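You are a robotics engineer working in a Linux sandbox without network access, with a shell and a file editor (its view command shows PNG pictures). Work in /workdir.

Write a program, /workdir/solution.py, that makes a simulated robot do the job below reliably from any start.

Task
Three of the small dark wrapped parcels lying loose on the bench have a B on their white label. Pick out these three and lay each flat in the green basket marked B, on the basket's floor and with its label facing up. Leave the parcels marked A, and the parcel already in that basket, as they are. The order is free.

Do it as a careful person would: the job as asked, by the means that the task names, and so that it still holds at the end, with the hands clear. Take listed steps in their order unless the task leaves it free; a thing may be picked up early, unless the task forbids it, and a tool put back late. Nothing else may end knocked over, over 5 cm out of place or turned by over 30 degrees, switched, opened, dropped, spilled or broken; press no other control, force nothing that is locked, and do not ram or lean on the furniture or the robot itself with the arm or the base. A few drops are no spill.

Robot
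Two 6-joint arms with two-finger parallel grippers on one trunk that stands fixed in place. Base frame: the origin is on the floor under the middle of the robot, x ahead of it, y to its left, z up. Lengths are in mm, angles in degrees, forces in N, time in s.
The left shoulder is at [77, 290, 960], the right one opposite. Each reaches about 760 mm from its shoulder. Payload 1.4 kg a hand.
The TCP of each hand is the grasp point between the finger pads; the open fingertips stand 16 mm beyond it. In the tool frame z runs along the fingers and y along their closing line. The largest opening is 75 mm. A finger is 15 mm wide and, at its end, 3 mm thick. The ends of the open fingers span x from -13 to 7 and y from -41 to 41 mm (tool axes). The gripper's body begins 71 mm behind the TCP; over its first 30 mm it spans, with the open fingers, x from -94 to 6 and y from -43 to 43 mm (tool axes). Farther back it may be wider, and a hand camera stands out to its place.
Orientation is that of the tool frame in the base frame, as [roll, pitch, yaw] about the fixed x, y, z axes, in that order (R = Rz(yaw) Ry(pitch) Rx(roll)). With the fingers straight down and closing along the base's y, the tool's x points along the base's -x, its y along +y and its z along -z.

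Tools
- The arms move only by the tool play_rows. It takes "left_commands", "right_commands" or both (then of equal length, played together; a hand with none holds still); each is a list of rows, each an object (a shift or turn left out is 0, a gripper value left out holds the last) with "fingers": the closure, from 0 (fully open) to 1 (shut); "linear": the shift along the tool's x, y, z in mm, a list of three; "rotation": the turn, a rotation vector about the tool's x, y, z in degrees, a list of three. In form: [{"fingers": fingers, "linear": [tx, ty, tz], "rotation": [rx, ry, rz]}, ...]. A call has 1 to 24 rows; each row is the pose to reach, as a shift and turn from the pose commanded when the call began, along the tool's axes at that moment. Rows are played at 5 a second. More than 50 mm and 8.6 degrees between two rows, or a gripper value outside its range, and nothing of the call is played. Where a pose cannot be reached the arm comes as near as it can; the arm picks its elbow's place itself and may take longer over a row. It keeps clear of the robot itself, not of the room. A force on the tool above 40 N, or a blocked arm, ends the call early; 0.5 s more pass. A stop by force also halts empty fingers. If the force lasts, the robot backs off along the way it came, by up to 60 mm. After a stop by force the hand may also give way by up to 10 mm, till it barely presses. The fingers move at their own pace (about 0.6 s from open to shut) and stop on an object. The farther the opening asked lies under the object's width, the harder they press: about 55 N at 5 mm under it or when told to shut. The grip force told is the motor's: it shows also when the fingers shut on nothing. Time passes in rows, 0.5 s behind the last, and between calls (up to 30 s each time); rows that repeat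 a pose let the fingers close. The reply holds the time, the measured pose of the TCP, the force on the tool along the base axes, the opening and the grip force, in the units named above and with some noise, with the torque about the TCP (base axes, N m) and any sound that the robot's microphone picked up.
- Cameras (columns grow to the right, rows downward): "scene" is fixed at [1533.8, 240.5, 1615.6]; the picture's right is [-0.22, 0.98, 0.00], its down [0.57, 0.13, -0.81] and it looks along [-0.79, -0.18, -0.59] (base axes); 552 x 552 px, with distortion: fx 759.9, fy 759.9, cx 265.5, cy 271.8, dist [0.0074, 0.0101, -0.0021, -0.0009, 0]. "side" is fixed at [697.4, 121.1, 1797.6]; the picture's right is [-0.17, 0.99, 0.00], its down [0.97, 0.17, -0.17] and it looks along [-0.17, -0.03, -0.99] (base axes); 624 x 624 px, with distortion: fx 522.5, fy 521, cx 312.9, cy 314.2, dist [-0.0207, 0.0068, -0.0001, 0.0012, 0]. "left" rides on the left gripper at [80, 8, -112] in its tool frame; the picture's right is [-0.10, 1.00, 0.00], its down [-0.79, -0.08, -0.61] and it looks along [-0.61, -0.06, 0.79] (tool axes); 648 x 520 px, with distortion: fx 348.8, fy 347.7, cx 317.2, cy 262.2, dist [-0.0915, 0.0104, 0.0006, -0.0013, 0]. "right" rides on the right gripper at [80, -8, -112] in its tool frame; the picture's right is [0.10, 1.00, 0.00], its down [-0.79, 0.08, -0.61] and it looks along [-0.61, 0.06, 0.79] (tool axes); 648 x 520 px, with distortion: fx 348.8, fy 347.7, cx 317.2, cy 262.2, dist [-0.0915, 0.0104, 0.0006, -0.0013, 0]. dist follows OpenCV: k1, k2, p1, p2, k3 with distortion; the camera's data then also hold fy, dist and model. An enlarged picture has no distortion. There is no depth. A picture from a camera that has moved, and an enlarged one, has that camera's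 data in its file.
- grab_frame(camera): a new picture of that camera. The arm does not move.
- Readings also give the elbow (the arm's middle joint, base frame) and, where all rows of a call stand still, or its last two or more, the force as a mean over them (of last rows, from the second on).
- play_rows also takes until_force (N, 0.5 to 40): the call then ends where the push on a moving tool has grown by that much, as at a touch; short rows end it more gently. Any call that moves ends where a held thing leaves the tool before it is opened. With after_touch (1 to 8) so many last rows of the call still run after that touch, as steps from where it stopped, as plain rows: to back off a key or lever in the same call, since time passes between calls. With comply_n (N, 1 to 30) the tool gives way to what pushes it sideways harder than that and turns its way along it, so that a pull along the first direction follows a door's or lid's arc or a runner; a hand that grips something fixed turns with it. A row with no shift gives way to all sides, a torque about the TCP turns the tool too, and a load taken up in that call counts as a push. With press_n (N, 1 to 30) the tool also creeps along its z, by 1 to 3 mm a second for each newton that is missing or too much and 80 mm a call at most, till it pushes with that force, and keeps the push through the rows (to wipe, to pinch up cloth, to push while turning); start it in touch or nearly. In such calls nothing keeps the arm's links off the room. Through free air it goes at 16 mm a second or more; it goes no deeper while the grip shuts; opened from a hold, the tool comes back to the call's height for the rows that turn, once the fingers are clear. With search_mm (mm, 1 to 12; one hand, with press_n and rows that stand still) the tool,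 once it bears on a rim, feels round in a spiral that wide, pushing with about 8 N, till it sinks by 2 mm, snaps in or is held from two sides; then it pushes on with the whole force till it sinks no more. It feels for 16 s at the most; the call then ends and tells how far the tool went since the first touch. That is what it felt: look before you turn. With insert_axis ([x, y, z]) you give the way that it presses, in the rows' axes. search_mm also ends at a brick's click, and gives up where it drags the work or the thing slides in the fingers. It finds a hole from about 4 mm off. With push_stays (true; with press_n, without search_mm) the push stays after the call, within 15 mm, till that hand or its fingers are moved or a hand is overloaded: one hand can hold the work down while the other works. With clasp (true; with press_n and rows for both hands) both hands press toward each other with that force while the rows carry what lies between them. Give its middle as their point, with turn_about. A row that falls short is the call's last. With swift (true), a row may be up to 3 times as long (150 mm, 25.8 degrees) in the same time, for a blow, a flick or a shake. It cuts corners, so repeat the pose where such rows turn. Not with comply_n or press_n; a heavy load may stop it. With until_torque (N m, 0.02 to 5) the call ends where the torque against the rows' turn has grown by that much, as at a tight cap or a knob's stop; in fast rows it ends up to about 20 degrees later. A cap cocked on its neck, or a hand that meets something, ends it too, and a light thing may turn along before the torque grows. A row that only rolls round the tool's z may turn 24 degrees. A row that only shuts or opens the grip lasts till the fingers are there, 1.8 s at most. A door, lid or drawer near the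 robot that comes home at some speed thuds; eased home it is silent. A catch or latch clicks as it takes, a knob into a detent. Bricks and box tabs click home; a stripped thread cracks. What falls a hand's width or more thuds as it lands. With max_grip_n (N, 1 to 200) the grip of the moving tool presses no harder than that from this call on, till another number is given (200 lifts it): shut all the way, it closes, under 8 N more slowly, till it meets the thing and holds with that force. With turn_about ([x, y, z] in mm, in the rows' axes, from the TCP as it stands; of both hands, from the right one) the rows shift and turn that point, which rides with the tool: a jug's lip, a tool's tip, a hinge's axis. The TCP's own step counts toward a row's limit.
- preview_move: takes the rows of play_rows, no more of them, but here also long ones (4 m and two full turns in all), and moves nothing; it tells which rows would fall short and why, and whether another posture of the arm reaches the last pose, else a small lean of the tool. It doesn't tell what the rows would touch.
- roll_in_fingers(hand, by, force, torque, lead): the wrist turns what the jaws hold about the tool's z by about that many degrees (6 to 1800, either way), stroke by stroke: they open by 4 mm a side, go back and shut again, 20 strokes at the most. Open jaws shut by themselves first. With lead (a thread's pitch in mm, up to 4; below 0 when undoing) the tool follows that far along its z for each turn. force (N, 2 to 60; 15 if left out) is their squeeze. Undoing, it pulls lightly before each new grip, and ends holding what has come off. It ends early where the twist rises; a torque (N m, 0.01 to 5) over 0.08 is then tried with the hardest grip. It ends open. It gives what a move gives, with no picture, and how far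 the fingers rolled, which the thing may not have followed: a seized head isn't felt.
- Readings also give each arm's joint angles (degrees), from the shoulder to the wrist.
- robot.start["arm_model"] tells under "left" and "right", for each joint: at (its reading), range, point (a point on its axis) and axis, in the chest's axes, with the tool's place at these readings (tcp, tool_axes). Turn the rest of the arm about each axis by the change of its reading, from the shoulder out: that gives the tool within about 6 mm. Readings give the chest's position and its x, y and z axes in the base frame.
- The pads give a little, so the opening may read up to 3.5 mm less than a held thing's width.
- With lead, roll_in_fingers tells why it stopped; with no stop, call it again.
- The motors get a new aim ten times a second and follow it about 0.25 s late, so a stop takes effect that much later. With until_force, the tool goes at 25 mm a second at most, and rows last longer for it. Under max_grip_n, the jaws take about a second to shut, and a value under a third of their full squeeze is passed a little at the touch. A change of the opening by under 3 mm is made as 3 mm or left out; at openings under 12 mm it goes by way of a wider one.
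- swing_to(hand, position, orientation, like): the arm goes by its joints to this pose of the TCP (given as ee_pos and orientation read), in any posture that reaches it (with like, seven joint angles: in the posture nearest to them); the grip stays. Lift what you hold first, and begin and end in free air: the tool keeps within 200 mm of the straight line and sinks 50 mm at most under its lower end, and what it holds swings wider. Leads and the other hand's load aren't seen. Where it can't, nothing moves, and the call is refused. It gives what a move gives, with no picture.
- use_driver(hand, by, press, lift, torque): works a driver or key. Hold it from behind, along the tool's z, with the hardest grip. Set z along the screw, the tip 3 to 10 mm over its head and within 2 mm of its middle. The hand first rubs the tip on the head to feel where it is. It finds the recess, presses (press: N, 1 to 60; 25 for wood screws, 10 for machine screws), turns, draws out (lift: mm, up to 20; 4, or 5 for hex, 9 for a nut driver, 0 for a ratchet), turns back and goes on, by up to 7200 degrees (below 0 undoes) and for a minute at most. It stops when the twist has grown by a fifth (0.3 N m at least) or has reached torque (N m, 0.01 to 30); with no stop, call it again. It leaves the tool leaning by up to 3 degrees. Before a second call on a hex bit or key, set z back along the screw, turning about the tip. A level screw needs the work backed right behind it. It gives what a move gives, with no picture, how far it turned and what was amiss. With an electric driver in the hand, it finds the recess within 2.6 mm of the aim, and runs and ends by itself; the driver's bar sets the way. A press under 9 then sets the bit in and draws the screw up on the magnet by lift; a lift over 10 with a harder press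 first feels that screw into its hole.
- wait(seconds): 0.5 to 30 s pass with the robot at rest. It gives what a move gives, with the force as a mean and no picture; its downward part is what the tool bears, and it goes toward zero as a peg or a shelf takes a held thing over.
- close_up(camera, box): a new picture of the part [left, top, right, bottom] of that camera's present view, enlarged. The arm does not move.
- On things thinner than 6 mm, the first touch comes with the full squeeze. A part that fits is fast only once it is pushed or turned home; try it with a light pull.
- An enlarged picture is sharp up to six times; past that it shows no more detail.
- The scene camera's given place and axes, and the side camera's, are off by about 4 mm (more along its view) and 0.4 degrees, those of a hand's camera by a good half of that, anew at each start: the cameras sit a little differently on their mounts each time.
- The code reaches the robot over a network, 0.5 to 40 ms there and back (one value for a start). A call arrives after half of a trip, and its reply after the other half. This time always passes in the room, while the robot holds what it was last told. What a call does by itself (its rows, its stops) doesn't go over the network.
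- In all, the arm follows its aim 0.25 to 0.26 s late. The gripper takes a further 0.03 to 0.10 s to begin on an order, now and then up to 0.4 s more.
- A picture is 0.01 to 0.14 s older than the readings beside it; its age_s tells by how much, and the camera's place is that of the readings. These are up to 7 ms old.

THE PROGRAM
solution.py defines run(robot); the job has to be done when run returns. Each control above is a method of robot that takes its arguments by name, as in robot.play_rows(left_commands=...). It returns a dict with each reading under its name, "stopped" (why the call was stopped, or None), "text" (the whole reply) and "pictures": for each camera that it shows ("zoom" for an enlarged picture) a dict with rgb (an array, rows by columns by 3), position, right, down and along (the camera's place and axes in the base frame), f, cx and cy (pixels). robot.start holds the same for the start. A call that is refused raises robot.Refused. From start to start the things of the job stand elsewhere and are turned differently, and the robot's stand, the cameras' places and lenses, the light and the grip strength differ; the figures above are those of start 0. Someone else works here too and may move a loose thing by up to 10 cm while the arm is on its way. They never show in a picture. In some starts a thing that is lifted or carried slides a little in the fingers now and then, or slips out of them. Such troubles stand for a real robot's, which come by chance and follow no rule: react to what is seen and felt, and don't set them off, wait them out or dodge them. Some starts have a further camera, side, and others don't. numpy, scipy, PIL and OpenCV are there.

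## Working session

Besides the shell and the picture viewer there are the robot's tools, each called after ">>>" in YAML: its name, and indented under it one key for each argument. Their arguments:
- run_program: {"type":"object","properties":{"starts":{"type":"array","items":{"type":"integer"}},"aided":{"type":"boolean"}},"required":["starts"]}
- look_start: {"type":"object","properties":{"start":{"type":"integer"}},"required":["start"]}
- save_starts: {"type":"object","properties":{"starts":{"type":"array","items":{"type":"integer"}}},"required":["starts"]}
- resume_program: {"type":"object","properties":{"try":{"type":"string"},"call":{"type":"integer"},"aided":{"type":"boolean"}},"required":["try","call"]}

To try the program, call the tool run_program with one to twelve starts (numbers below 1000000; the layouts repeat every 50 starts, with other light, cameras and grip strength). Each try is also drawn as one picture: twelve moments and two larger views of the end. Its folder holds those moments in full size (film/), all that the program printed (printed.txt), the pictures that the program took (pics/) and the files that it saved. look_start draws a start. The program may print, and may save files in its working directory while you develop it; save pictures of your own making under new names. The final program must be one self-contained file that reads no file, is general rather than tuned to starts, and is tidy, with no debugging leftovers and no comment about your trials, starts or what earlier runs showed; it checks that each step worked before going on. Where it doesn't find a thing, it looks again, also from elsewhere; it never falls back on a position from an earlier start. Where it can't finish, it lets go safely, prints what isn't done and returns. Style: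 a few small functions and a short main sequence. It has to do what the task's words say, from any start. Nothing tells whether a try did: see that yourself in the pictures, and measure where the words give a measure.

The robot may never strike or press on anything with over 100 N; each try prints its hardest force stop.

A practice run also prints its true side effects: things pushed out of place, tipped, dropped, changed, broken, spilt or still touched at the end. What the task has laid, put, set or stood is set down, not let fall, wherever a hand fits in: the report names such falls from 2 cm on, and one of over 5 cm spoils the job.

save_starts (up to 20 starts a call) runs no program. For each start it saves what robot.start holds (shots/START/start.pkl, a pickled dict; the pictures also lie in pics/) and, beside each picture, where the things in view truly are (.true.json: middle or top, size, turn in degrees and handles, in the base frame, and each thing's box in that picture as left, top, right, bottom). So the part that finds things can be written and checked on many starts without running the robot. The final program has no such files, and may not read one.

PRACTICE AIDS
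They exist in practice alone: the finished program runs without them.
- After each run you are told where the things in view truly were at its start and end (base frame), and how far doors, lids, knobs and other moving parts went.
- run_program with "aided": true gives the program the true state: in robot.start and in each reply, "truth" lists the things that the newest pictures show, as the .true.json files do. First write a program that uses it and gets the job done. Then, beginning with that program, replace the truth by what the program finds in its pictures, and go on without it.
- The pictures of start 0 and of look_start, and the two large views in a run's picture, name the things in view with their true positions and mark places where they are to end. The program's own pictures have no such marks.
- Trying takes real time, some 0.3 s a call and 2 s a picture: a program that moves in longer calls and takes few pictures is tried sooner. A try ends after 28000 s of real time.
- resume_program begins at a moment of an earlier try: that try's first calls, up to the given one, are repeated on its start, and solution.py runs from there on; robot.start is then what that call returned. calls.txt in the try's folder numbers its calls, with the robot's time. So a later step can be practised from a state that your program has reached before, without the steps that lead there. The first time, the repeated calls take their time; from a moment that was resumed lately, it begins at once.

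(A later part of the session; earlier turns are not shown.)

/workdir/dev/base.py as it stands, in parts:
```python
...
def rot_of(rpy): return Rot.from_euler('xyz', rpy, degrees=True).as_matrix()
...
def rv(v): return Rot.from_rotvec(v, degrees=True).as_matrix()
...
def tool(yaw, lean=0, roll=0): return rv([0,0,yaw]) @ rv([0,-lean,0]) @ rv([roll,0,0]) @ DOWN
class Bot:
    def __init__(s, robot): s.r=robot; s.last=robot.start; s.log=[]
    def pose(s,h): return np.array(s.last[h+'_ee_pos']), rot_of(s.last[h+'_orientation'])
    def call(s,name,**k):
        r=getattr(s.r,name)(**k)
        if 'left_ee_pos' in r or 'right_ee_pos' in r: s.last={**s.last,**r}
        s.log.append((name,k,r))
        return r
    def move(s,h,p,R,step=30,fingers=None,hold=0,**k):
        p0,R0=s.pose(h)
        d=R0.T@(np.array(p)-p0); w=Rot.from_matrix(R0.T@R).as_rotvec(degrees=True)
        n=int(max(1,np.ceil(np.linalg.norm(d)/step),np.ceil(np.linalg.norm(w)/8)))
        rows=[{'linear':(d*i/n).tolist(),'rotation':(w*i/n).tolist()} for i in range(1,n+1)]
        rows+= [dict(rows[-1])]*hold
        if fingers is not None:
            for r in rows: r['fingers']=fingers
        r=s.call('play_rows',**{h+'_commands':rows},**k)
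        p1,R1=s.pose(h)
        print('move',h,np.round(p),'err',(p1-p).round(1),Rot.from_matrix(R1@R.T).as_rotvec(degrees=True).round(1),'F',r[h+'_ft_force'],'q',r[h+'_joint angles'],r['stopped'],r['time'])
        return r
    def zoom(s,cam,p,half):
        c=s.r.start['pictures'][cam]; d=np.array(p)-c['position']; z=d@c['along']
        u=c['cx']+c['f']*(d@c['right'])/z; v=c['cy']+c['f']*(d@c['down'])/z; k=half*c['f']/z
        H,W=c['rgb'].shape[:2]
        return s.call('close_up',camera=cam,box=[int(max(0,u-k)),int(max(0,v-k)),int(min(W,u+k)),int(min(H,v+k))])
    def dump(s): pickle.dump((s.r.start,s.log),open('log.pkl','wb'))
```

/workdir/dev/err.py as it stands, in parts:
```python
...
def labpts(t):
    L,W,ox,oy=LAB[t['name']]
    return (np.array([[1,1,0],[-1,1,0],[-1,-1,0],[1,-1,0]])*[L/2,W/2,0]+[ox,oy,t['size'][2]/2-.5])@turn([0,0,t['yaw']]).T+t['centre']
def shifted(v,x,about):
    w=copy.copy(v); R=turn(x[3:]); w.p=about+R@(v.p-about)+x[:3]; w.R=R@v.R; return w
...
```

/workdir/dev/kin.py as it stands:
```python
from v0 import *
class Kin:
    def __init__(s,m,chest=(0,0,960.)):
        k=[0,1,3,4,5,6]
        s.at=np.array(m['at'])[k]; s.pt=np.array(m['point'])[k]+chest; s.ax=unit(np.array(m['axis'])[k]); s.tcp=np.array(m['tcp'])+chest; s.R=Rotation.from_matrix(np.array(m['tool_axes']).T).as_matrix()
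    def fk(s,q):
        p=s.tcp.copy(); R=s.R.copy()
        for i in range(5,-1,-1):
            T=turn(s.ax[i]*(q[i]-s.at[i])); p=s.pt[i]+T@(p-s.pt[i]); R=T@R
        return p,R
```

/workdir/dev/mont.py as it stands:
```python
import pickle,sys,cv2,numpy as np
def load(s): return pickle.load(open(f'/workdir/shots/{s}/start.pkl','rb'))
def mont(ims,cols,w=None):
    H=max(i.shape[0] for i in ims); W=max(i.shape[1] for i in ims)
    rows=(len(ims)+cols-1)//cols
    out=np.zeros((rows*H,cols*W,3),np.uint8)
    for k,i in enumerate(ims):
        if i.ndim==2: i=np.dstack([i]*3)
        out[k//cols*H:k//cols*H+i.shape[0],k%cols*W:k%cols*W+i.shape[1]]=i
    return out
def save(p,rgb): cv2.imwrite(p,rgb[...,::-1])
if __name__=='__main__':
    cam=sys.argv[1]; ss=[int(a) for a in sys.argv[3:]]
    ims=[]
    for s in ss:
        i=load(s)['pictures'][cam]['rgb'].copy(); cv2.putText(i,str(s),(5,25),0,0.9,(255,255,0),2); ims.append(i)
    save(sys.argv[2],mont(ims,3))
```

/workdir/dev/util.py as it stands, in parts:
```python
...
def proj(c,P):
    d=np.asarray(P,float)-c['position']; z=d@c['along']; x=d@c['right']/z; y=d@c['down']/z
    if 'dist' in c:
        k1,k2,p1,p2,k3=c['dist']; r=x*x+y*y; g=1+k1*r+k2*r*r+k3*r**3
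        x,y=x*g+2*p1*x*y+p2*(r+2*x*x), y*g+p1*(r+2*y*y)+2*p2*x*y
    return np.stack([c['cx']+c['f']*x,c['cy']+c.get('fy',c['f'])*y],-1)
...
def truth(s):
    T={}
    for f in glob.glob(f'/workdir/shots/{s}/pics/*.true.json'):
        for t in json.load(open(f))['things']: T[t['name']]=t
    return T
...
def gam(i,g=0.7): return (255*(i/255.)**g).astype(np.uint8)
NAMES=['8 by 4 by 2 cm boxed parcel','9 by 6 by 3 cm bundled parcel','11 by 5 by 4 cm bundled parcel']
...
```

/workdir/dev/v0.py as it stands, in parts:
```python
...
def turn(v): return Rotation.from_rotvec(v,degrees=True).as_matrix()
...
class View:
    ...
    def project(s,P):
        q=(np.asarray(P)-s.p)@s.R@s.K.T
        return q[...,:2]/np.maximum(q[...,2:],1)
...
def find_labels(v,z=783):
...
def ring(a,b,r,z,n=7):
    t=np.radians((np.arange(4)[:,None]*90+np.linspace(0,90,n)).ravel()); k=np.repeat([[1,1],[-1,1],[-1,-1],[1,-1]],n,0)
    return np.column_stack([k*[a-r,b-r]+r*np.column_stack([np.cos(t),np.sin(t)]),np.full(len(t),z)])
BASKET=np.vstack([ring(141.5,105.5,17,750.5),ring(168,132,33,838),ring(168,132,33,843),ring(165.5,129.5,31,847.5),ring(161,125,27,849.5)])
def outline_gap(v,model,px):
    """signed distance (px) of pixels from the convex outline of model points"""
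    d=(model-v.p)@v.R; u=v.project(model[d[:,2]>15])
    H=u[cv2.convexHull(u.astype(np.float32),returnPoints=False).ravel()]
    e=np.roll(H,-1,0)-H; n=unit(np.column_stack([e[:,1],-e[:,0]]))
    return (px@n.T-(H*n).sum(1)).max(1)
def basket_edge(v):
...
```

```bash
cd /workdir; cat > dev/err3.py <<'E'
from err import *
from kin import *
s=int(sys.argv[1]); h=sys.argv[2]
st,log=pickle.load(open(f'runs/004_start{s}/log.pkl','rb')); T=truth(s)
B=BASKET+[*T['basket']['centre'][:2],0]; P=np.vstack([labpts(T[n]) for n in NAMES]); ims=[]
for n,k,r in log:
    if n=='play_rows': last=r
    if n=='grab_frame' and k['camera']==h:
        c=r['pictures'][h]; v=View(c); p=np.array(last[h+'_ee_pos']); R=rot_of(last[h+'_orientation'])
        E=basket_edge(v); Q=find_labels(v); x=np.zeros(6)
        for sc,gate in ((10,60),(4,25),(1.5,10),(1,5)):
            w=shifted(v,x,p); e=E[np.abs(outline_gap(w,B,E))<gate]; A=[];b=[]
            for qq in Q:
                for k in range(3):
                    u=w.project(P[4*k:4*k+4])
                    if np.linalg.norm(u.mean(0)-qq.mean(0))<gate+10 and 0.6<cv2.contourArea(np.float32(u))/cv2.contourArea(np.float32(qq))<1.6:
                        idx=np.linalg.norm((u-u.mean(0))[:,None]-(qq-qq.mean(0)),axis=2).argmin(1); A+=list(P[4*k:4*k+4]); b+=list(qq[idx])
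            A=np.reshape(A,(-1,3)); b=np.reshape(b,(-1,2))
            def res(x):
                w=shifted(v,x,p); d=np.r_[outline_gap(w,B,e)*.3,(w.project(A)-b).ravel()]
                return np.r_[np.sign(d)*sc*np.sqrt(np.log1p((d/sc)**2)),x[:3]/6,x[3:]/4]
            rr=least_squares(res,x); x=rr.x
        w=shifted(v,x,p)
        print(p.round(),x,np.sqrt(np.diag(np.linalg.inv(rr.jac.T@rr.jac))),'edge',np.median(np.abs(outline_gap(w,B,e))).round(1),'lab',np.abs(w.project(A)-b).max().round(1) if len(A) else '', 'cam',R.T@(v.p-p),c['age_s'])
        im=gam(v.rgb)
        for u in e: cv2.circle(im,tuple(np.int32(u)),1,(255,255,0),-1)
        for q in Q: cv2.polylines(im,[np.int32(q*8)],True,(0,0,255),1,cv2.LINE_AA,3)
        for k in range(3): cv2.polylines(im,[np.int32(w.project(P[4*k:4*k+4])*8)],True,(255,0,255),1,cv2.LINE_AA,3)
        d=(B-w.p)@w.R; cv2.polylines(im,[cv2.convexHull(np.int32(w.project(B[d[:,2]>15])))],True,(255,0,255),1,cv2.LINE_AA)
        ims.append(im)
save('view/a.png',mont([ims[i] for i in (0,1,4,5,7,8)],3))
E
python3 dev/err3.py 2 left;  python3 dev/err3.py 5 right
```

```text
[401. 203. 961.] [ 3.2  6.8 -1.1 -2.9  0.1 -0.9] [1.  1.1 1.  0.2 0.3 0.2] edge 0.9 lab 1.8 cam [  79.6    7.5 -111.8] 0.025
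[451. 100. 951.] [ 3.3 -1.   1.8 -1.5  0.3 -0.9] [0.9 0.6 2.4 0.5 0.4 0.3] edge 0.3 lab  cam [  79.3    7.6 -112.2] 0.041
[519.  76. 951.] [ 1.1 -1.4  1.8 -1.3  0.  -1.3] [4.4 1.  2.2 0.5 0.6 0.3] edge 0.2 lab  cam [  79.3    7.8 -111.9] 0.047
[522.  83. 951.] [-0.   2.   0.9 -1.3  0.3 -1.1] [5.2 2.3 5.1 0.4 1.4 0.6] edge 0.3 lab  cam [  79.6    7.7 -111.7] 0.029
[519.  79. 951.] [ 0.6 -1.4  4.5 -0.7 -0.1 -1.1] [2.6 0.9 1.  0.2 0.4 0.3] edge 1.8 lab 1.5 cam [  79.4    7.7 -111.7] 0.044
[501.  32. 929.] [ -0.2 -16.4  -2.3  -0.9  -0.5  -0.5] [2.5 2.2 1.2 0.3 0.6 0.2] edge 0.7 lab 0.9 cam [  79.4    7.6 -111.7] 0.016
[528.  29. 919.] [ 0.6  0.4  3.2 -0.5  0.1 -1.5] [4.2 0.8 1.3 0.4 0.4 0.3] edge 0.3 lab  cam [  79.4    7.7 -111.9] 0.031
[549. 251. 910.] [-0.8 -1.1  2.1 -0.  -1.3 -0.6] [5.5 4.9 5.3 1.2 1.  0.9] edge 0.3 lab  cam [  79.3    7.3 -112. ] 0.037
[450. 249. 894.] [ 21.5  -6.4 -12.8  -2.2   7.1  -7.1] [1.5 1.5 4.  0.9 0.6 0.4] edge 0.4 lab 8.4 cam [  79.3    7.7 -111.9] 0.019
[450. 299. 905.] [ 1.5  2.2 -2.5 -2.  -0.7 -0.8] [2.  1.7 2.  0.5 0.5 0.4] edge 0.3 lab 0.6 cam [  79.6    7.9 -111.9] 0.047
[401. 201. 956.] [ 3.1  6.2 -1.5 -2.9  0.  -0.8] [1.  1.1 1.1 0.2 0.4 0.2] edge 1.0 lab 1.7 cam [  79.8    7.6 -111.9] 0.019
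[ 403. -202.  965.] [-1.   4.1  7.4  0.1  0.7 -3.4] [0.7 0.7 0.6 0.1 0.2 0.2] edge 0.5 lab 9.0 cam [  79.    -7.9 -111.2] 0.103
[450. -99. 951.] [-1.4 -3.3  2.5  1.9  0.9 -3.3] [0.6 2.9 1.7 1.  0.2 0.2] edge 0.3 lab  cam [  79.3   -8.  -111.3] 0.119
[518. -78. 950.] [-0.9  1.9  4.1  1.1  1.5 -2.8] [3.1 1.6 0.6 0.4 0.4 0.3] edge 0.2 lab  cam [  79.4   -8.1 -111.3] 0.112
[521. -83. 950.] [ 2.6 -0.3  3.7  1.3  0.  -2.9] [2.7 1.5 0.4 0.4 0.4 0.3] edge 0.2 lab  cam [  79.2   -8.  -111.2] 0.114
[520. -78. 950.] [ 0.2  2.1  4.3  0.3  2.3 -2.2] [3.4 3.5 0.7 0.7 0.6 0.8] edge 0.5 lab  cam [  79.4   -8.1 -111.5] 0.127
[502. -32. 930.] [  5.5 -12.1   5.3   1.4   3.6  -0.9] [3.2 2.6 1.7 1.1 0.6 0.8] edge 0.4 lab  cam [  79.1   -7.8 -111.5] 0.11
[529. -29. 920.] [ 0.6  0.6  2.   1.1  1.7 -2.9] [5.8 4.9 2.9 0.5 1.  1.2] edge 0.3 lab  cam [  79.2   -7.8 -111.2] 0.111
[ 549. -250.  907.] [-1.5 -4.6  3.7  2.2  1.5 -2.7] [5.2 2.  4.1 0.7 0.9 1. ] edge 0.5 lab  cam [  79.5   -7.8 -111.2] 0.125
[ 452. -250.  895.] [-2.2  3.8 11.3 -3.6  0.8 -3.3] [3.1 2.6 2.9 0.7 0.9 0.7] edge 0.7 lab  cam [  79.1   -8.  -111.4] 0.107
[ 449. -298.  905.] [ 1.7  2.4  5.   1.4  1.6 -4.1] [1.5 1.9 1.1 0.6 0.7 0.3] edge 0.9 lab 0.7 cam [  79.2   -8.  -111.6] 0.097
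[ 402. -202.  956.] [-0.9  4.   7.   0.   0.6 -3.5] [0.6 0.6 0.6 0.1 0.2 0.2] edge 0.5 lab 8.7 cam [  79.2   -8.  -111.5] 0.113
```

View /workdir/view/a.png

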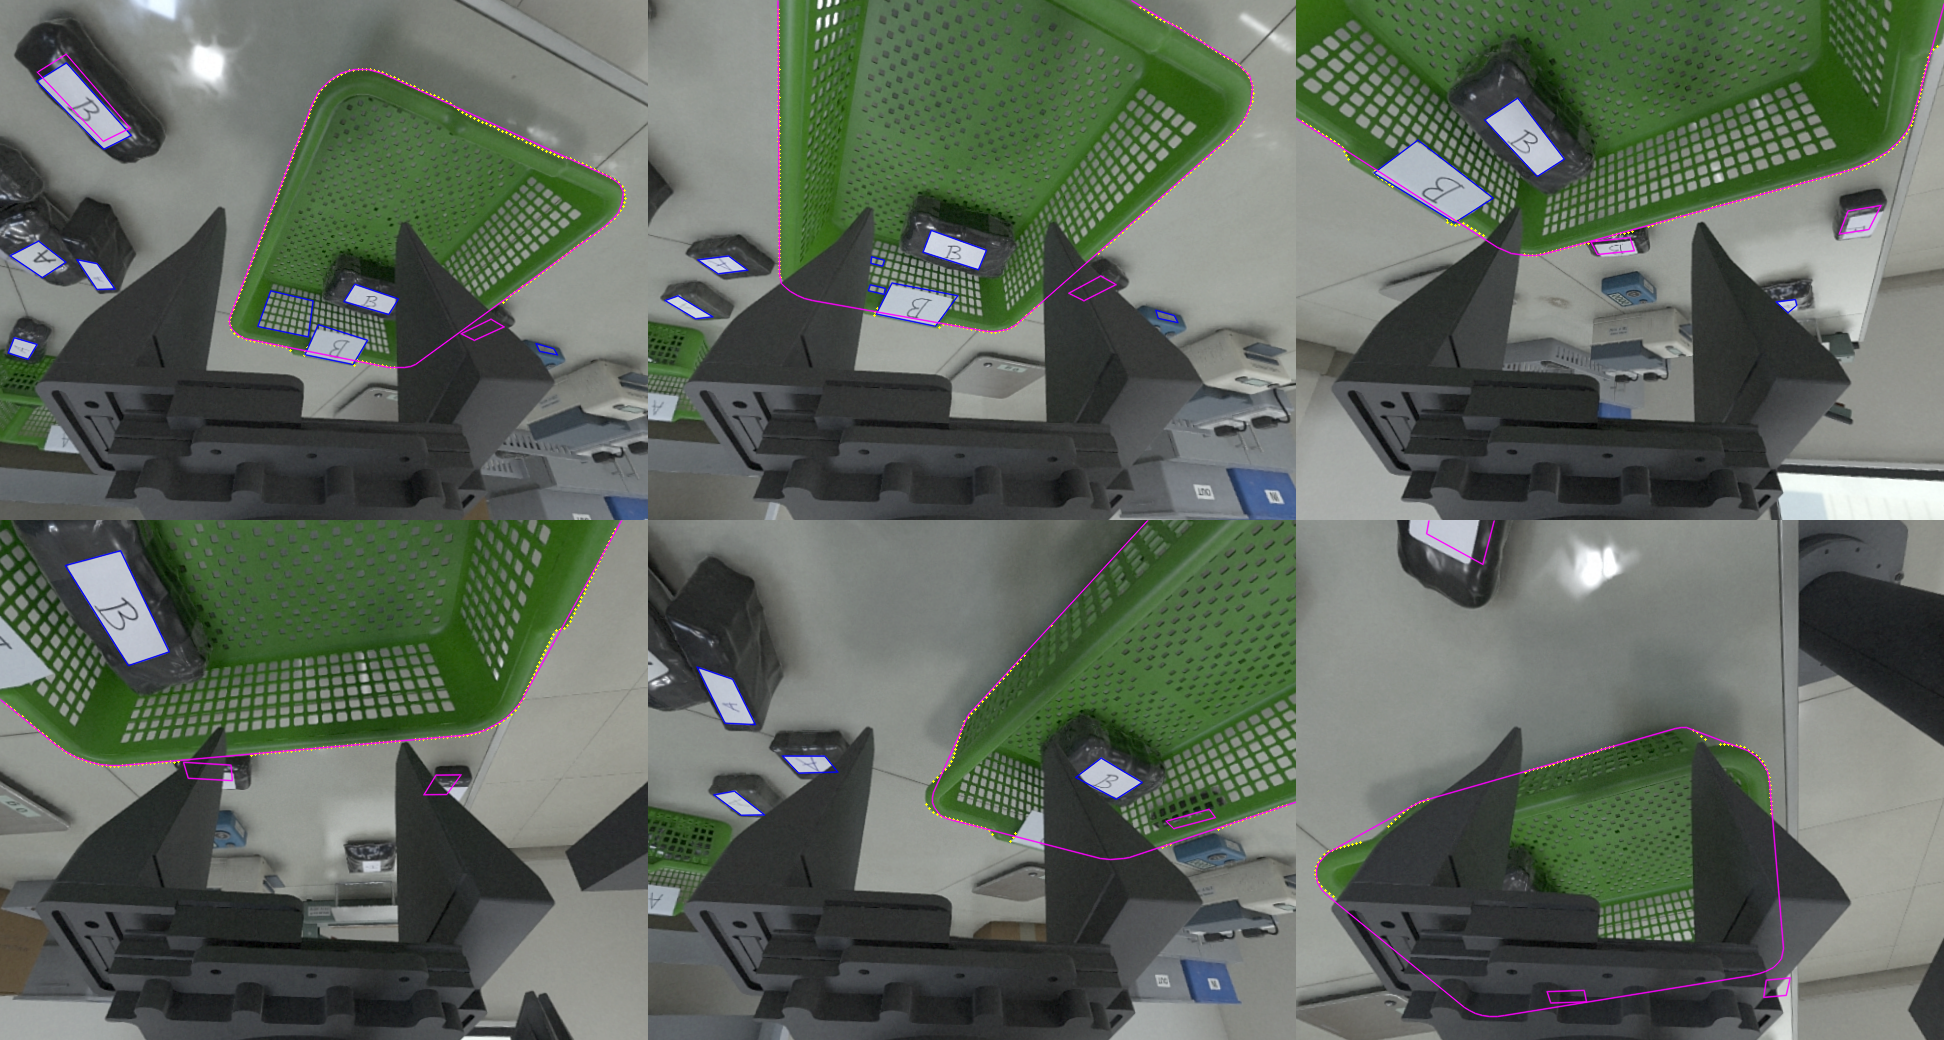

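```bash
cd /workdir; cat > dev/err4.py <<'E'
from err import *
from kin import *
from scipy.sparse import lil_matrix
def parts(m):
    a,b,r,z0,z1,ins,a0,b0,r0,a1,b1,ha,hb,hz=m
    rim=np.vstack([ring(a,b,r,z0),ring(a,b,r,z1-ins),ring(a-.3*ins,b-.3*ins,r-.3*ins,z1-.3*ins),ring(a-ins,b-ins,r-ins,z1)])
    body=np.vstack([ring(a0,b0,r0,750.5),ring(a1,b1,r0,840)])
    han=np.vstack([ring(ha,hb,3,hz-12,2),ring(ha,hb,3,hz-5,2),ring(ha-4,hb,3,hz,2)])
    return rim,body,han
M0=np.array([168,132,33,838,849.5,6,141.5,105.5,17,155,119,171,47,850.])
def gap(w,ps,c,e): return np.min([outline_gap(w,p+c,e) for p in ps],0) if len(e) else np.zeros(0)
def rob(d,sc): return np.sign(d)*sc*np.sqrt(np.log1p((d/sc)**2))
def collect():
    O=[]
    for s in (1,2,5,28):
        st,log=pickle.load(open(f'runs/004_start{s}/log.pkl','rb')); T=truth(s); c=np.r_[T['basket']['centre'][:2],0]
        for n,k,r in log:
            if n=='play_rows': last=r
            if n=='grab_frame' and k['camera'] in('left','right'):
                h=k['camera']; v=View(r['pictures'][h]); O.append(dict(s=s,h=h,c=c,v=v,E=basket_edge(v),Q=find_labels(v),p=np.array(last[h+'_ee_pos']),R=rot_of(last[h+'_orientation']),q=np.array(last[h+'_joint angles'])[[0,1,3,4,5,6]],T=T,K=Kin(st['arm_model'][h]),sig=np.r_[[8]*3,[4]*3],F=np.array(last[h+'_ft_force'])))
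            if n=='close_up' and k['box'][2]-k['box'][0]>170:
                v=View(r['pictures']['zoom']); O.append(dict(s=s,h=k['camera'],c=c,v=v,E=basket_edge(v),Q=[],p=v.p,T=T,sig=np.r_[[4]*3,[.4]*3]))
    return O
def match(o,w,gate):
    P=np.vstack([labpts(o['T'][n]) for n in NAMES]); A=[];b=[]
    for qq in o['Q']:
        for k in range(3):
            u=w.project(P[4*k:4*k+4])
            if np.linalg.norm(u.mean(0)-qq.mean(0))<gate+10 and 0.75<cv2.contourArea(np.float32(u))/cv2.contourArea(np.float32(qq))<1.3:
                idx=np.linalg.norm((u-u.mean(0))[:,None]-(qq-qq.mean(0)),axis=2).argmin(1); A+=list(P[4*k:4*k+4]); b+=list(qq[idx])
    return np.reshape(A,(-1,3)),np.reshape(b,(-1,2))
if __name__=='__main__':
    O=collect(); m=M0.copy()
    for o in O: o['x']=np.zeros(6)
    for sc,gate in ((10,60),(4,25),(1.5,10),(1,5),(.7,4),(.7,4),(.7,4)):
        ps=parts(m); JJ=np.eye(len(m))/9; Jr=(m-M0)/9
        for o in O:
            v,p=o['v'],o['p']; w=shifted(v,o['x'],p); e=o['E'][np.abs(gap(w,ps,o['c'],o['E']))<gate]
            def res(x,ps=ps): return np.r_[rob(gap(shifted(v,x,p),ps,o['c'],e),sc)*.5,x/o['sig']]
            r=least_squares(res,o['x'],max_nfev=10); o['x']=r.x; o['sd']=np.sqrt(np.diag(np.linalg.inv(r.jac.T@r.jac))); o['med']=np.median(np.abs(r.fun[:-6]))*2
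            if sc<2:
                Jm=np.column_stack([(res(r.x,parts(m+.2*d))-r.fun)/.2 for d in np.eye(len(m))]); Jm-=r.jac@np.linalg.lstsq(r.jac,Jm,rcond=None)[0]
                JJ+=Jm.T@Jm; Jr+=Jm.T@r.fun
        if sc<2: m-=np.linalg.solve(JJ,Jr); print(m,np.mean([o['med'] for o in O]).round(2))
    for o in O:
        if o['s'] in(2,28) and o['h'] in('left','right'):
            w=shifted(o['v'],o['x'],o['p']); A,b=match(o,w,10)
            print(o['s'],o['h'],o['p'].round(),o['x'],o['sd'],o['med'].round(1),(w.project(A)-b).reshape(-1,4,2).mean(1).ravel())
    pickle.dump(m,open('dev/basket_m.pkl','wb'))
E
time python3 dev/err4.py
```

```text
[171.5 134.7  33.7 833.3 846.6  13.  144.2 106.1  19.3 158.1 123.1 171.   48.  848.4] 0.51
[172.6 135.8  34.1 833.7 846.8  16.3 144.5 106.4  19.2 160.  122.2 171.7  47.9 847.6] 0.33
[172.8 135.8  33.8 834.5 848.8  19.  144.6 106.9  19.  160.6 123.  172.4  47.7 848.5] 0.33
[173.  136.   33.7 835.5 850.6  21.1 145.2 107.1  19.4 161.1 123.9 172.7  47.6 849.7] 0.3
[173.1 136.1  33.6 836.5 852.2  23.1 145.5 107.3  19.6 161.4 124.5 172.9  47.6 850.6] 0.3
2 left [401. 203. 961.] [-2.5  7.2  5.9 -1.6  0.2 -1.2] [1.1 1.2 3.2 0.4 0.4 0.3] 0.4 [-9.2  1.5 -3.1  5.3]
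2 left [451. 100. 951.] [-2.5  4.5  2.2 -1.5  0.2 -0.9] [0.8 0.5 1.9 0.4 0.3 0.2] 0.3 []
2 left [519.  76. 951.] [-1.4  3.5  1.2 -1.4  0.1 -1.3] [3.9 0.8 1.7 0.4 0.4 0.2] 0.2 []
2 left [522.  83. 951.] [-1.7  3.5  1.3 -1.3  0.7 -0.9] [4.2 2.7 6.1 0.4 1.7 0.6] 0.3 []
2 left [519.  79. 951.] [ 1.3  3.2  0.7 -1.8 -0.1 -1. ] [1.9 0.9 0.6 0.2 0.3 0.4] 0.4 [-1.6 -2.9]
2 left [501.  32. 929.] [ 3.3 -0.3 -0.3 -2.1 -0.2 -0.2] [1.7 1.9 0.7 0.3 0.4 0.3] 0.3 [-2.3 -2.8]
2 left [528.  29. 919.] [-2.6  4.1  1.8 -0.6  0.  -1.5] [3.2 0.7 1.1 0.3 0.3 0.2] 0.3 []
2 left [549. 251. 910.] [-1.5  7.4 -0.3 -1.6 -0.9 -0.9] [6.7 5.2 4.6 0.9 1.1 1.1] 0.3 []
2 left [450. 249. 894.] [-1.5 -5.6 -2.9 -0.2  4.8 -4.9] [7.  6.3 7.3 1.8 1.1 1.1] 0.3 []
2 left [450. 299. 905.] [ 1.7 -7.6 -0.8  0.1  3.1 -3.7] [6.8 5.  7.6 1.4 1.1 0.9] 0.3 [11.   5.9]
2 left [401. 201. 956.] [-2.4  7.3  3.8 -1.8  0.1 -1.1] [1.1 1.2 3.  0.4 0.3 0.3] 0.4 [-8.2  2.  -3.   5.5]
2 right [ 404. -203.  963.] [-6.1 -6.2  2.5  2.2  2.5 -4.8] [0.8 1.2 2.3 0.4 0.3 0.2] 0.4 [6.5 2.3]
2 right [450. -98. 952.] [-6.  -5.7 -0.2  1.8  2.7 -4.7] [0.6 0.9 1.4 0.4 0.2 0.2] 0.3 [-10.2   2.3]
2 right [520. -79. 951.] [-2.3 -5.2 -3.5  2.8  3.3 -3.7] [2.7 1.  1.1 0.4 0.3 0.2] 0.2 []
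2 right [521. -83. 950.] [ 3.4 -4.8 -3.9  2.5  2.1 -4.4] [3.4 4.2 5.  0.6 1.5 0.9] 0.3 []
2 right [519. -79. 950.] [-4.  -3.4 -2.2  1.7  4.6 -4. ] [1.1 1.5 0.4 0.2 0.2 0.3] 0.3 []
2 right [501. -30. 926.] [-2.9 -6.9 -2.9  0.5  4.8 -4.4] [2.  1.4 1.2 0.5 0.4 0.4] 0.3 []
2 right [529. -31. 923.] [-1.4 -3.9 -6.5  2.4  3.8 -3.6] [3.6 4.8 1.3 0.5 0.8 1.3] 0.0 []
2 right [ 551. -249.  908.] [ -3.6 -10.8  -1.    4.1   3.3  -3.7] [5.7 1.4 3.8 0.5 0.8 0.9] 0.4 []
2 right [ 448. -249.  894.] [-0.  -0.7 -0.6 -0.8  3.5 -4.5] [8.  7.3 7.6 2.1 3.2 2.6] 0.3 []
2 right [ 451. -301.  906.] [ 1.6  0.5 -1.1  1.5  2.3 -4.6] [5.1 6.3 5.7 1.  1.2 0.8] 0.2 [ 1.4 -0.8]
2 right [ 401. -200.  955.] [-6.3 -5.4  4.9  1.7  2.8 -4.9] [0.8 0.5 2.5 0.3 0.3 0.2] 0.5 [8.7 2.3]
28 left [400. 201. 965.] [-7.9  6.9  7.8 -0.9 -1.6 -1.6] [1.  1.3 2.9 0.4 0.3 0.2] 0.3 [-3.7  0.4 -4.6 -0.9]
28 left [448. 102. 950.] [-9.2  2.7  8.8 -0.2 -1.5 -1.4] [0.8 0.6 1.9 0.4 0.3 0.2] 0.3 [-6.3 -1.3]
28 left [518.  76. 948.] [-6.9  1.2  6.8 -0.4 -1.3 -1.6] [3.8 0.9 1.8 0.5 0.4 0.2] 0.2 []
28 left [524.  82. 953.] [-4.6 -1.4  3.5 -0.3 -1.5 -1.5] [5.  3.  6.1 0.4 1.7 0.6] 0.3 [ 4.4 -4.4]
28 left [519.  79. 950.] [-3.4  5.8  5.8 -0.7 -1.7 -1.4] [1.7 0.9 0.6 0.2 0.3 0.3] 0.3 []
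28 left [503.  33. 937.] [ 1.8  2.   6.7 -1.  -2.  -0.9] [1.4 0.9 0.6 0.2 0.3 0.2] 0.3 []
28 left [528.  28. 912.] [-5.9  5.1  6.7  0.1 -1.3 -1.6] [3.9 0.8 1.2 0.4 0.3 0.2] 0.3 []
28 left [549. 251. 910.] [-2.   6.   1.7 -0.6 -1.7 -1.7] [6.4 4.9 4.5 0.8 1.1 1.1] 0.3 [-12.4  -3.2]
28 left [451. 250. 892.] [-1.4 -5.9 -3.3  0.   4.  -6. ] [6.7 5.2 7.  1.5 1.1 1. ] 0.3 []
28 left [449. 298. 907.] [-6.5  6.   1.9 -1.6 -1.8 -1.7] [5.5 5.2 5.9 1.1 1.  0.9] 0.2 [-3.1  3.1 -5.8 -0.4]
28 left [402. 201. 954.] [-7.9  6.   8.8 -0.7 -1.4 -1.7] [1.1 1.2 3.4 0.5 0.4 0.3] 0.4 [-4.4  0.2 -4.8 -1. ]
28 right [ 405. -204.  964.] [ -4.  -13.4  -0.2  -1.4   7.4   0.5] [0.9 1.  2.  0.3 0.3 0.2] 0.3 [1.1 1. ]
28 right [448. -97. 952.] [ -8.3 -16.1  -2.6  -3.3   6.6   0.4] [0.5 0.8 1.5 0.4 0.2 0.1] 0.3 [ 1.1 -0.3 -1.8 -2.1]
28 right [516. -77. 952.] [-11.4 -11.9  -9.4  -3.    7.5   0.6] [3.3 1.3 1.5 0.5 0.4 0.2] 0.3 [ 0.8 -3.6]
28 right [522. -83. 948.] [-10.9  -7.8  -1.3  -4.    9.2  -0.6] [3.5 4.1 5.2 0.5 1.5 0.8] 0.3 [-0.7 -4.5]
28 right [519. -78. 948.] [-17.7  -8.4  -7.3  -3.7   7.4   0.5] [1.1 1.4 0.5 0.2 0.2 0.3] 0.3 []
28 right [527. -16. 937.] [-12.1 -10.8  -4.1  -7.    8.2   2.7] [2.8 1.5 1.5 0.6 0.4 0.5] 0.3 []
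28 right [501. -44. 916.] [ -7.2 -13.8  -9.6  -3.7   7.    0.7] [2.6 0.8 0.7 0.3 0.2 0.2] 0.3 []
28 right [ 549. -255.  908.] [-9.6 -6.  -9.3  0.1  8.8  1.6] [6.2 1.4 4.  0.6 0.9 1.1] 0.5 [ 8.4 -1. ]
28 right [ 450. -249.  892.] [-8.  -5.4 -2.7 -2.7  5.3  0.5] [5.5 4.5 3.5 1.  0.9 1.2] 0.4 []
28 right [ 450. -297.  907.] [ 0.8  1.3  1.7  0.1  1.2 -3.5] [7.8 6.4 7.  1.4 1.4 1.1] 0.5 []
28 right [ 401. -204.  958.] [ -4.5 -13.7  -0.3  -1.5   7.5   0.4] [1.  1.2 2.4 0.4 0.3 0.2] 0.4 [0.9 1.4]
real	0m20.361s
user	0m20.307s
sys	0m0.739s
```

```bash
cd /workdir; cat > dev/err5.py <<'E'
from err4 import *
import err
def parts(m):
    a,r,z0,i1,z2,i2,a0,b0,r0,a1,b1,hb,hz,hlo=m; b=134.5
    rim=np.vstack([ring(a,b,r,z0),ring(a-i1,b-i1,r-i1,z2),ring(a-i2,b-i2,r-i2,hz)])
    body=np.vstack([ring(a0,b0,r0,750.5),ring(a1,b1,r0,840)])
    han=np.vstack([ring(171,hb,3,hlo,2),ring(170,hb,3,845,2),ring(165,hb,3,850,2)])
    return rim,body,han
M0=np.array([170,34,833,1.5,843,7,142,105.5,18,156,119,47,848.,835])
L0=np.array([[52,33,0,4,-.5],[52,34,1,-1,-.5],[60,30.5,0,1,-.5]])
def labs(T,L):
    return np.vstack([(np.array([[1,1,0],[-1,1,0],[-1,-1,0],[1,-1,0]])*[l[0]/2,l[1]/2,0]+[l[2],l[3],T[n]['size'][2]/2+l[4]])@turn([0,0,T[n]['yaw']]).T+T[n]['centre'] for n,l in zip(NAMES,L)])
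SIG=np.r_[1.5,3,3,4,3,3,[1.5]*3,[.25]*3]
def herr(x,o):
    p0,R0=o['K'].fk(o['q']); p1,R1=o['K'].fk(o['q']+x[:6]); R=o['R']; cam=o['v'].p
    v=copy.copy(o['v']); D=R1@R0.T; v.p=o['p']+p1-p0+D@(cam-o['p']+R@x[6:9]); v.R=D@R@turn(x[9:12])@R.T@v.R
    return v,np.r_[p1-p0,Rotation.from_matrix(D).as_rotvec(degrees=True)]
if __name__=='__main__':
    O=collect(); g=np.r_[M0,L0.ravel()]; g0=g.copy(); G={}
    for o in O: G.setdefault((o['s'],o['h']),[]).append(o)
    X={k:np.zeros(12 if 'K' in v[0] else 6) for k,v in G.items()}
    def cam(x,o): return herr(x,o)[0] if 'K' in o else shifted(o['v'],x,o['p'])
    def one(w,o,ps,L,sc): return rob(np.r_[gap(w,ps,o['c'],o['e'])*.4,(w.project(labs(o['T'],L)[o['A']])-o['b']).ravel()],sc)
    for sc,gate in ((10,70),(4,30),(2,12),(1.5,8),(1,8),(1,8),(1,8)):
        ps=parts(g[:14]); L=g[14:].reshape(3,5); JJ=np.eye(len(g))/4; Jr=(g-g0)/4
        for k,V in G.items():
            sig=SIG if 'K' in V[0] else V[0]['sig']
            for o in V:
                w=cam(X[k],o); o['e']=o['E'][np.abs(gap(w,ps,o['c'],o['E']))<gate]; P=labs(o['T'],L); A=[];b=[]
                for qq in o['Q']:
                    for j in range(3):
                        u=w.project(P[4*j:4*j+4])
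                        if np.linalg.norm(u.mean(0)-qq.mean(0))<gate+10 and 0.75<cv2.contourArea(np.float32(u))/cv2.contourArea(np.float32(qq))<1.3:
                            idx=np.linalg.norm((u-u.mean(0))[:,None]-(qq-qq.mean(0)),axis=2).argmin(1); A+=list(range(4*j,4*j+4)); b+=list(qq[idx])
                o['A']=np.array(A,int); o['b']=np.reshape(b,(-1,2))
            def res(x,ps=ps,L=L): return np.concatenate([one(cam(x,o),o,ps,L,sc) for o in V]+[x/sig*2])
            r=least_squares(res,X[k],max_nfev=8); X[k]=r.x
            if sc<3:
                Jm=np.column_stack([(res(r.x,parts((g+.1*d)[:14]),(g+.1*d)[14:].reshape(3,5))-r.fun)/.1 for d in np.eye(len(g))]); Jm-=r.jac@np.linalg.lstsq(r.jac,Jm,rcond=None)[0]
                JJ+=Jm.T@Jm; Jr+=Jm.T@r.fun
        if sc<3: g-=np.linalg.solve(JJ,Jr)
    print(g[:14]); print(g[14:].reshape(3,5)); ps=parts(g[:14]); L=g[14:].reshape(3,5)
    for k,V in G.items():
        if 'K' not in V[0]: continue
        D=[];Er=[];M=[]
        for o in V:
            w,e=herr(X[k],o); Er.append(e); M.append(np.median(np.abs(gap(w,ps,o['c'],o['e']))) if len(o['e']) else 0)
            D.append(least_squares(lambda d:np.r_[one(shifted(w,d,o['p']),o,ps,L,1.5),d[:3]/3,d[3:]/1],np.zeros(6)).x)
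        print(k,X[k],'med px',np.mean(M).round(1)); print('      rest sd',np.std(D,0),'max',np.abs(D).max(0),'tcp err',np.mean(Er,0)[:3],np.std(Er,0)[:3])
    pickle.dump((g,X),open('dev/fit5.pkl','wb'))
E
time python3 dev/err5.py
```

```text
[170.5  32.5 830.5   1.4 838.7   5.4 143.3 105.1  17.9 159.7 121.3  46.2 843.2 840. ]
[[52.5 33.2  3.1  3.  -0.5]
 [52.  34.3 -0.4  0.8 -2. ]
 [60.8 31.1  0.9  0.2 -1.8]]
(1, 'left') [-0.5  2.1 -2.   3.2  0.2  1.4 -0.2  2.  -2.3  0.1 -0.1 -0.1] med px 1.8
      rest sd [1.1 2.2 0.8 0.3 0.4 0.2] max [2.8 6.5 1.8 0.8 0.9 0.4] tcp err [-5.1  5.5 -7.3] [1.2 1.7 3.2]
(1, 'right') [ 0.5 -1.7  1.3 -3.  -0.5 -5.3  5.3  4.3 -0.5  0.2 -0.7 -0.3] med px 1.5
      rest sd [1.8 2.7 1.7 0.5 0.3 0.4] max [4.6 4.2 4.3 1.2 0.9 1.3] tcp err [7.5 4.6 8. ] [2.  2.3 3.1]
(2, 'left') [-0.7 -0.4  1.3 -1.3 -2.  -1.5  0.6  2.7  0.5  0.3 -0.1 -0.1] med px 0.9
      rest sd [0.7 1.6 1.  0.3 0.2 0.1] max [2.3 4.  2.3 0.6 0.6 0.3] tcp err [ 1.   0.4 -2.3] [1.1 0.7 0.9]
(2, 'right') [-0.9  1.  -0.4  1.5 -1.6  4.3 -0.3 -3.5 -0.4 -0.6 -0.3  0.2] med px 1.4
      rest sd [1.  1.3 0.8 0.3 0.2 0.2] max [3.1 2.9 1.7 0.5 0.4 0.5] tcp err [-5.3 -1.4 -5.8] [1.6 2.  1.7]
(5, 'left') [ 0.4 -0.8  1.  -1.9  1.3  2.3 -0.6  1.   0.6  0.1 -0.5 -0.1] med px 1.2
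      rest sd [1.6 2.4 1.2 0.5 0.3 0.4] max [4.2 6.  2.4 1.4 0.8 1.2] tcp err [ 3.4 -2.2  2.5] [0.7 1.1 1.5]
(5, 'right') [-0.2  0.4 -0.7  1.   0.   3.3  3.3 -0.6 -1.2 -0.3 -0.4  0. ] med px 1.5
      rest sd [1.3 1.2 0.7 0.2 0.3 0.1] max [3.7 2.6 1.2 0.5 0.5 0.3] tcp err [-2.1  0.1  0. ] [1.  0.9 0.6]
(28, 'left') [-0.3 -1.   1.7 -2.1 -0.8 -2.   5.5 -0.1 -4.4  0.1 -0.2  0. ] med px 0.9
      rest sd [0.9 1.3 0.9 0.2 0.3 0.3] max [3.  3.4 1.9 0.5 0.6 0.9] tcp err [2.9 0.2 0.6] [1.1 0.8 1.6]
(28, 'right') [ 0.3  4.7 -6.4  9.8  0.6  1.5 -3.3 -0.7 -1.6  0.5 -0.3  0.1] med px 2.1
      rest sd [3.6 2.3 2.3 0.4 0.4 0.6] max [7.4 6.2 5.6 1.1 0.8 1.9] tcp err [-17.9  -5.1  -7.6] [3.4 4.  7.7]
real	0m43.695s
user	1m12.503s
sys	0m0.729s
```

```bash
cd /workdir
python3 - <<'E'
import sys; sys.path.insert(0,'dev')
from util import *
st,log=pickle.load(open('runs/003_start0/log.pkl','rb'))
def model(w=37.5):
    L=[]
    for s in(1,-1):
        prof=[(16,-11,5,3),(0,-24,5,8),(-30,-47,5,18),(-50,-70,5,27),(-58,-94,5,31),(-71,-94,5,31)]
        L.append([[x1,s*w,z] for z,x0,x1,t in prof]); L.append([[x0,s*w,z] for z,x0,x1,t in prof])
        L.append([[x1,s*(w+t),z] for z,x0,x1,t in prof]); L.append([[x0,s*(w+t),z] for z,x0,x1,t in prof])
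    for z in(-71,-101): L.append([[6,43,z],[-94,43,z],[-94,-43,z],[6,-43,z],[6,43,z]])
    a=np.linspace(0,6.29,20)
    for z in (-101,-135): L.append(np.column_stack([-44+29*np.cos(a),29*np.sin(a),0*a+z]))
    L.append([[-15,2,-122],[88,8,-122]])
    for u in (np.column_stack([np.cos(a),np.sin(a),0*a]),np.column_stack([np.cos(a),0*a,np.sin(a)])): L.append(u*15+[88,8,-122])
    return [np.array(l,float) for l in L]
ims=[]
for n,k,r in log:
    if n=='play_rows': last=r
    if n=='close_up' and k['camera']=='scene':
        c=r['pictures']['zoom']; im=cv2.resize(gam(c['rgb'],.55),None,fx=1.5,fy=1.5)
        p=np.array(last['left_ee_pos']); R=rv([1,3,-1])@rot_of(last['left_orientation'])
        for l in model(): cv2.polylines(im,[np.int32(proj(c,p+l@R.T)*12)],False,(255,255,0),1,cv2.LINE_AA,3)
        ims.append(im[150:,80:750])
c=st['pictures']['left']; im=gam(c['rgb'],.55); p=np.array(st['left_ee_pos']); R=rot_of(st['left_orientation'])
for l in model()[:10]: cv2.polylines(im,[np.int32(proj(c,p+l@R.T)*8)],False,(255,255,0),1,cv2.LINE_AA,3)
save('view/a.png',mont([ims[0],ims[2],ims[4],ims[5],im],3))
E
```

```text
(no output)
```

View /workdir/view/a.png

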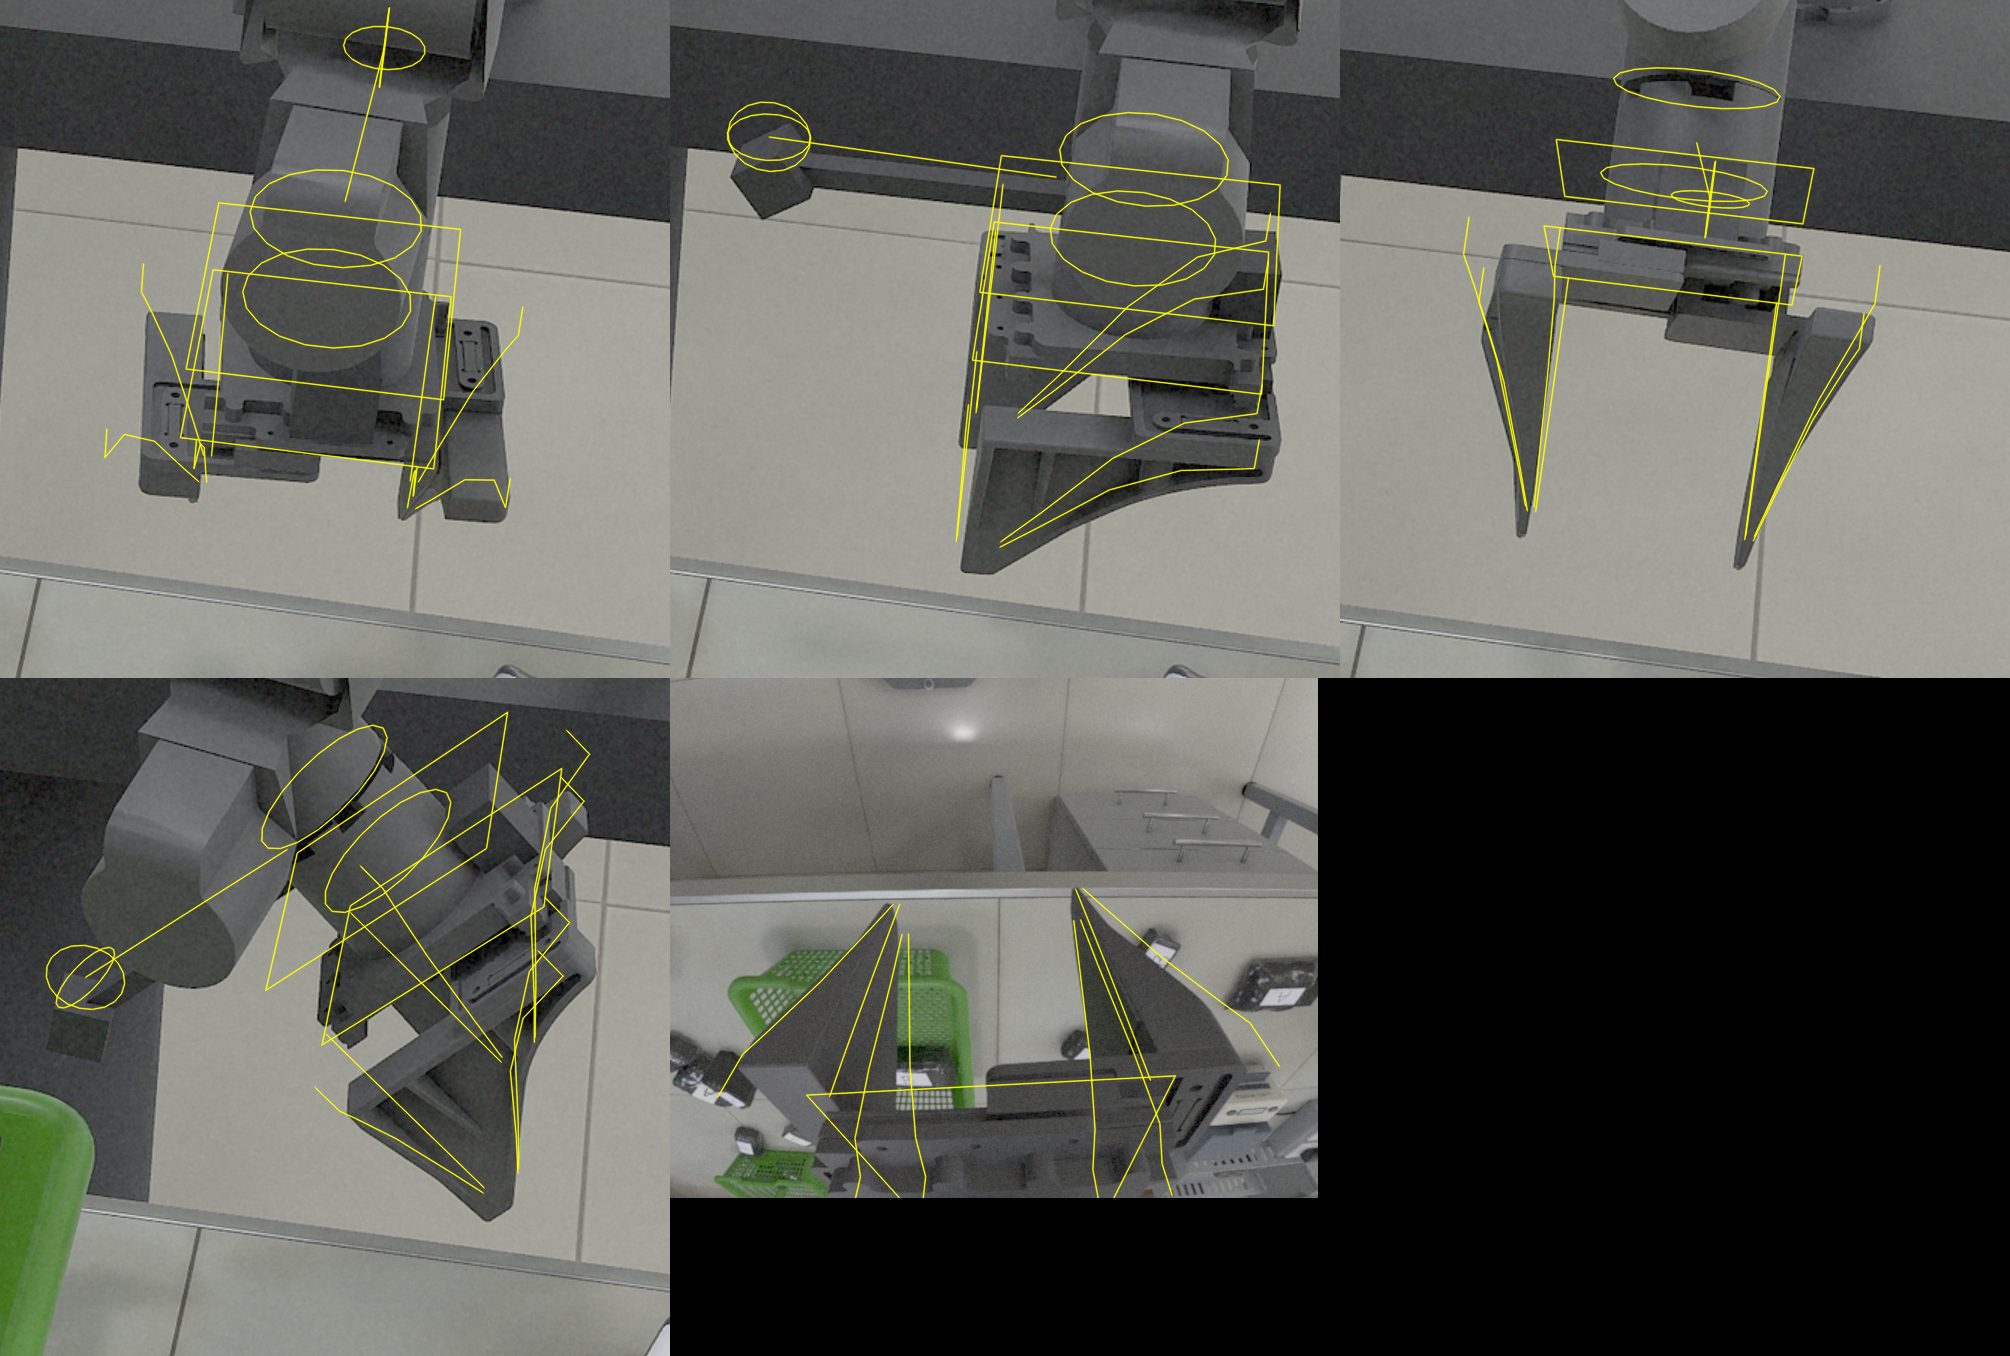

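```bash
cd /workdir; sed -i "s/^        print('move',h/        if s.loud: print('move',h/; s/s.log=\[\]$/s.log=[]; s.loud=False/" dev/base.py; cat dev/base.py > solution.py; cat >> solution.py <<'E'

def run(robot):
    b=Bot(robot); h='left'
    def tr(n):
        t=[t for t in b.last['truth'] if t['name'].startswith(n)][0]; return t['centre'],t['yaw'],t['tilt']
    def say(tag,n='9'): r=b.last; print(tag,r[h+'_ee_pos'],r[h+'_orientation'],'F',r[h+'_ft_force'],'w',r[h+'_gripper_width'],r[h+'_finger_force'],r['stopped'],tr(n))
    def go(p,R,**k): b.move(h,p,R,**k); b.move(h,p,R)
    c=np.array(tr('9')[0]); R=tool(0,30)
    go([c[0]-8,c[1],860],R,fingers=1); go([c[0]-8,c[1],815],R); say('above')
    r=b.move(h,[c[0]-8,c[1],770],R,step=4,until_force=6); say('touch'); print([l for l in r['text'].split('\n') if not l.startswith(('right','chest','left_'))])
    p,R1=b.pose(h)
    r=b.move(h,p+[-50,0,0],R1,step=5,press_n=5,insert_axis=(R1.T@[0,0,-1]).tolist()); say('drag press5')
    p,R1=b.pose(h)
    r=b.move(h,p+[0,40,0],R1,step=5); say('drag plain')
    p,R1=b.pose(h); b.move(h,p+[0,0,60],R1); say('up')
    c,yaw,_=tr('8'); R=tool(yaw+180,10)
    go([c[0],c[1],860],R,fingers=0); go([c[0],c[1],800],R); go([c[0],c[1],776],R); say('around','8'); b.call('grab_frame',camera=h)
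    b.call('play_rows',left_commands=[{'fingers':1}]*3,max_grip_n=20); say('shut','8'); b.call('grab_frame',camera=h)
    b.move(h,[c[0],c[1],860],R); say('lift','8'); b.call('grab_frame',camera=h)
    go([c[0],c[1],795],R); say('low','8')
    b.move(h,[c[0],c[1],755],R,step=4,until_force=5); say('down','8')
    b.call('play_rows',left_commands=[{'fingers':0.25}]*3); say('open','8')
    b.move(h,[c[0],c[1],900],R); say('off','8')
    R=tool(10,62); go([600,440,900],R,fingers=1); go([560,455,840],R); say('lean')
    b.move(h,[560,455,775],R,step=4,until_force=12); say('camera down'); b.zoom('side',b.pose(h)[0]+[-80,0,0],150); p,R=b.pose(h); print(p+R@[86,8,-119])
    b.move(h,[560,455,900],R)
    b.dump()
E
```

```text
(no output)
```

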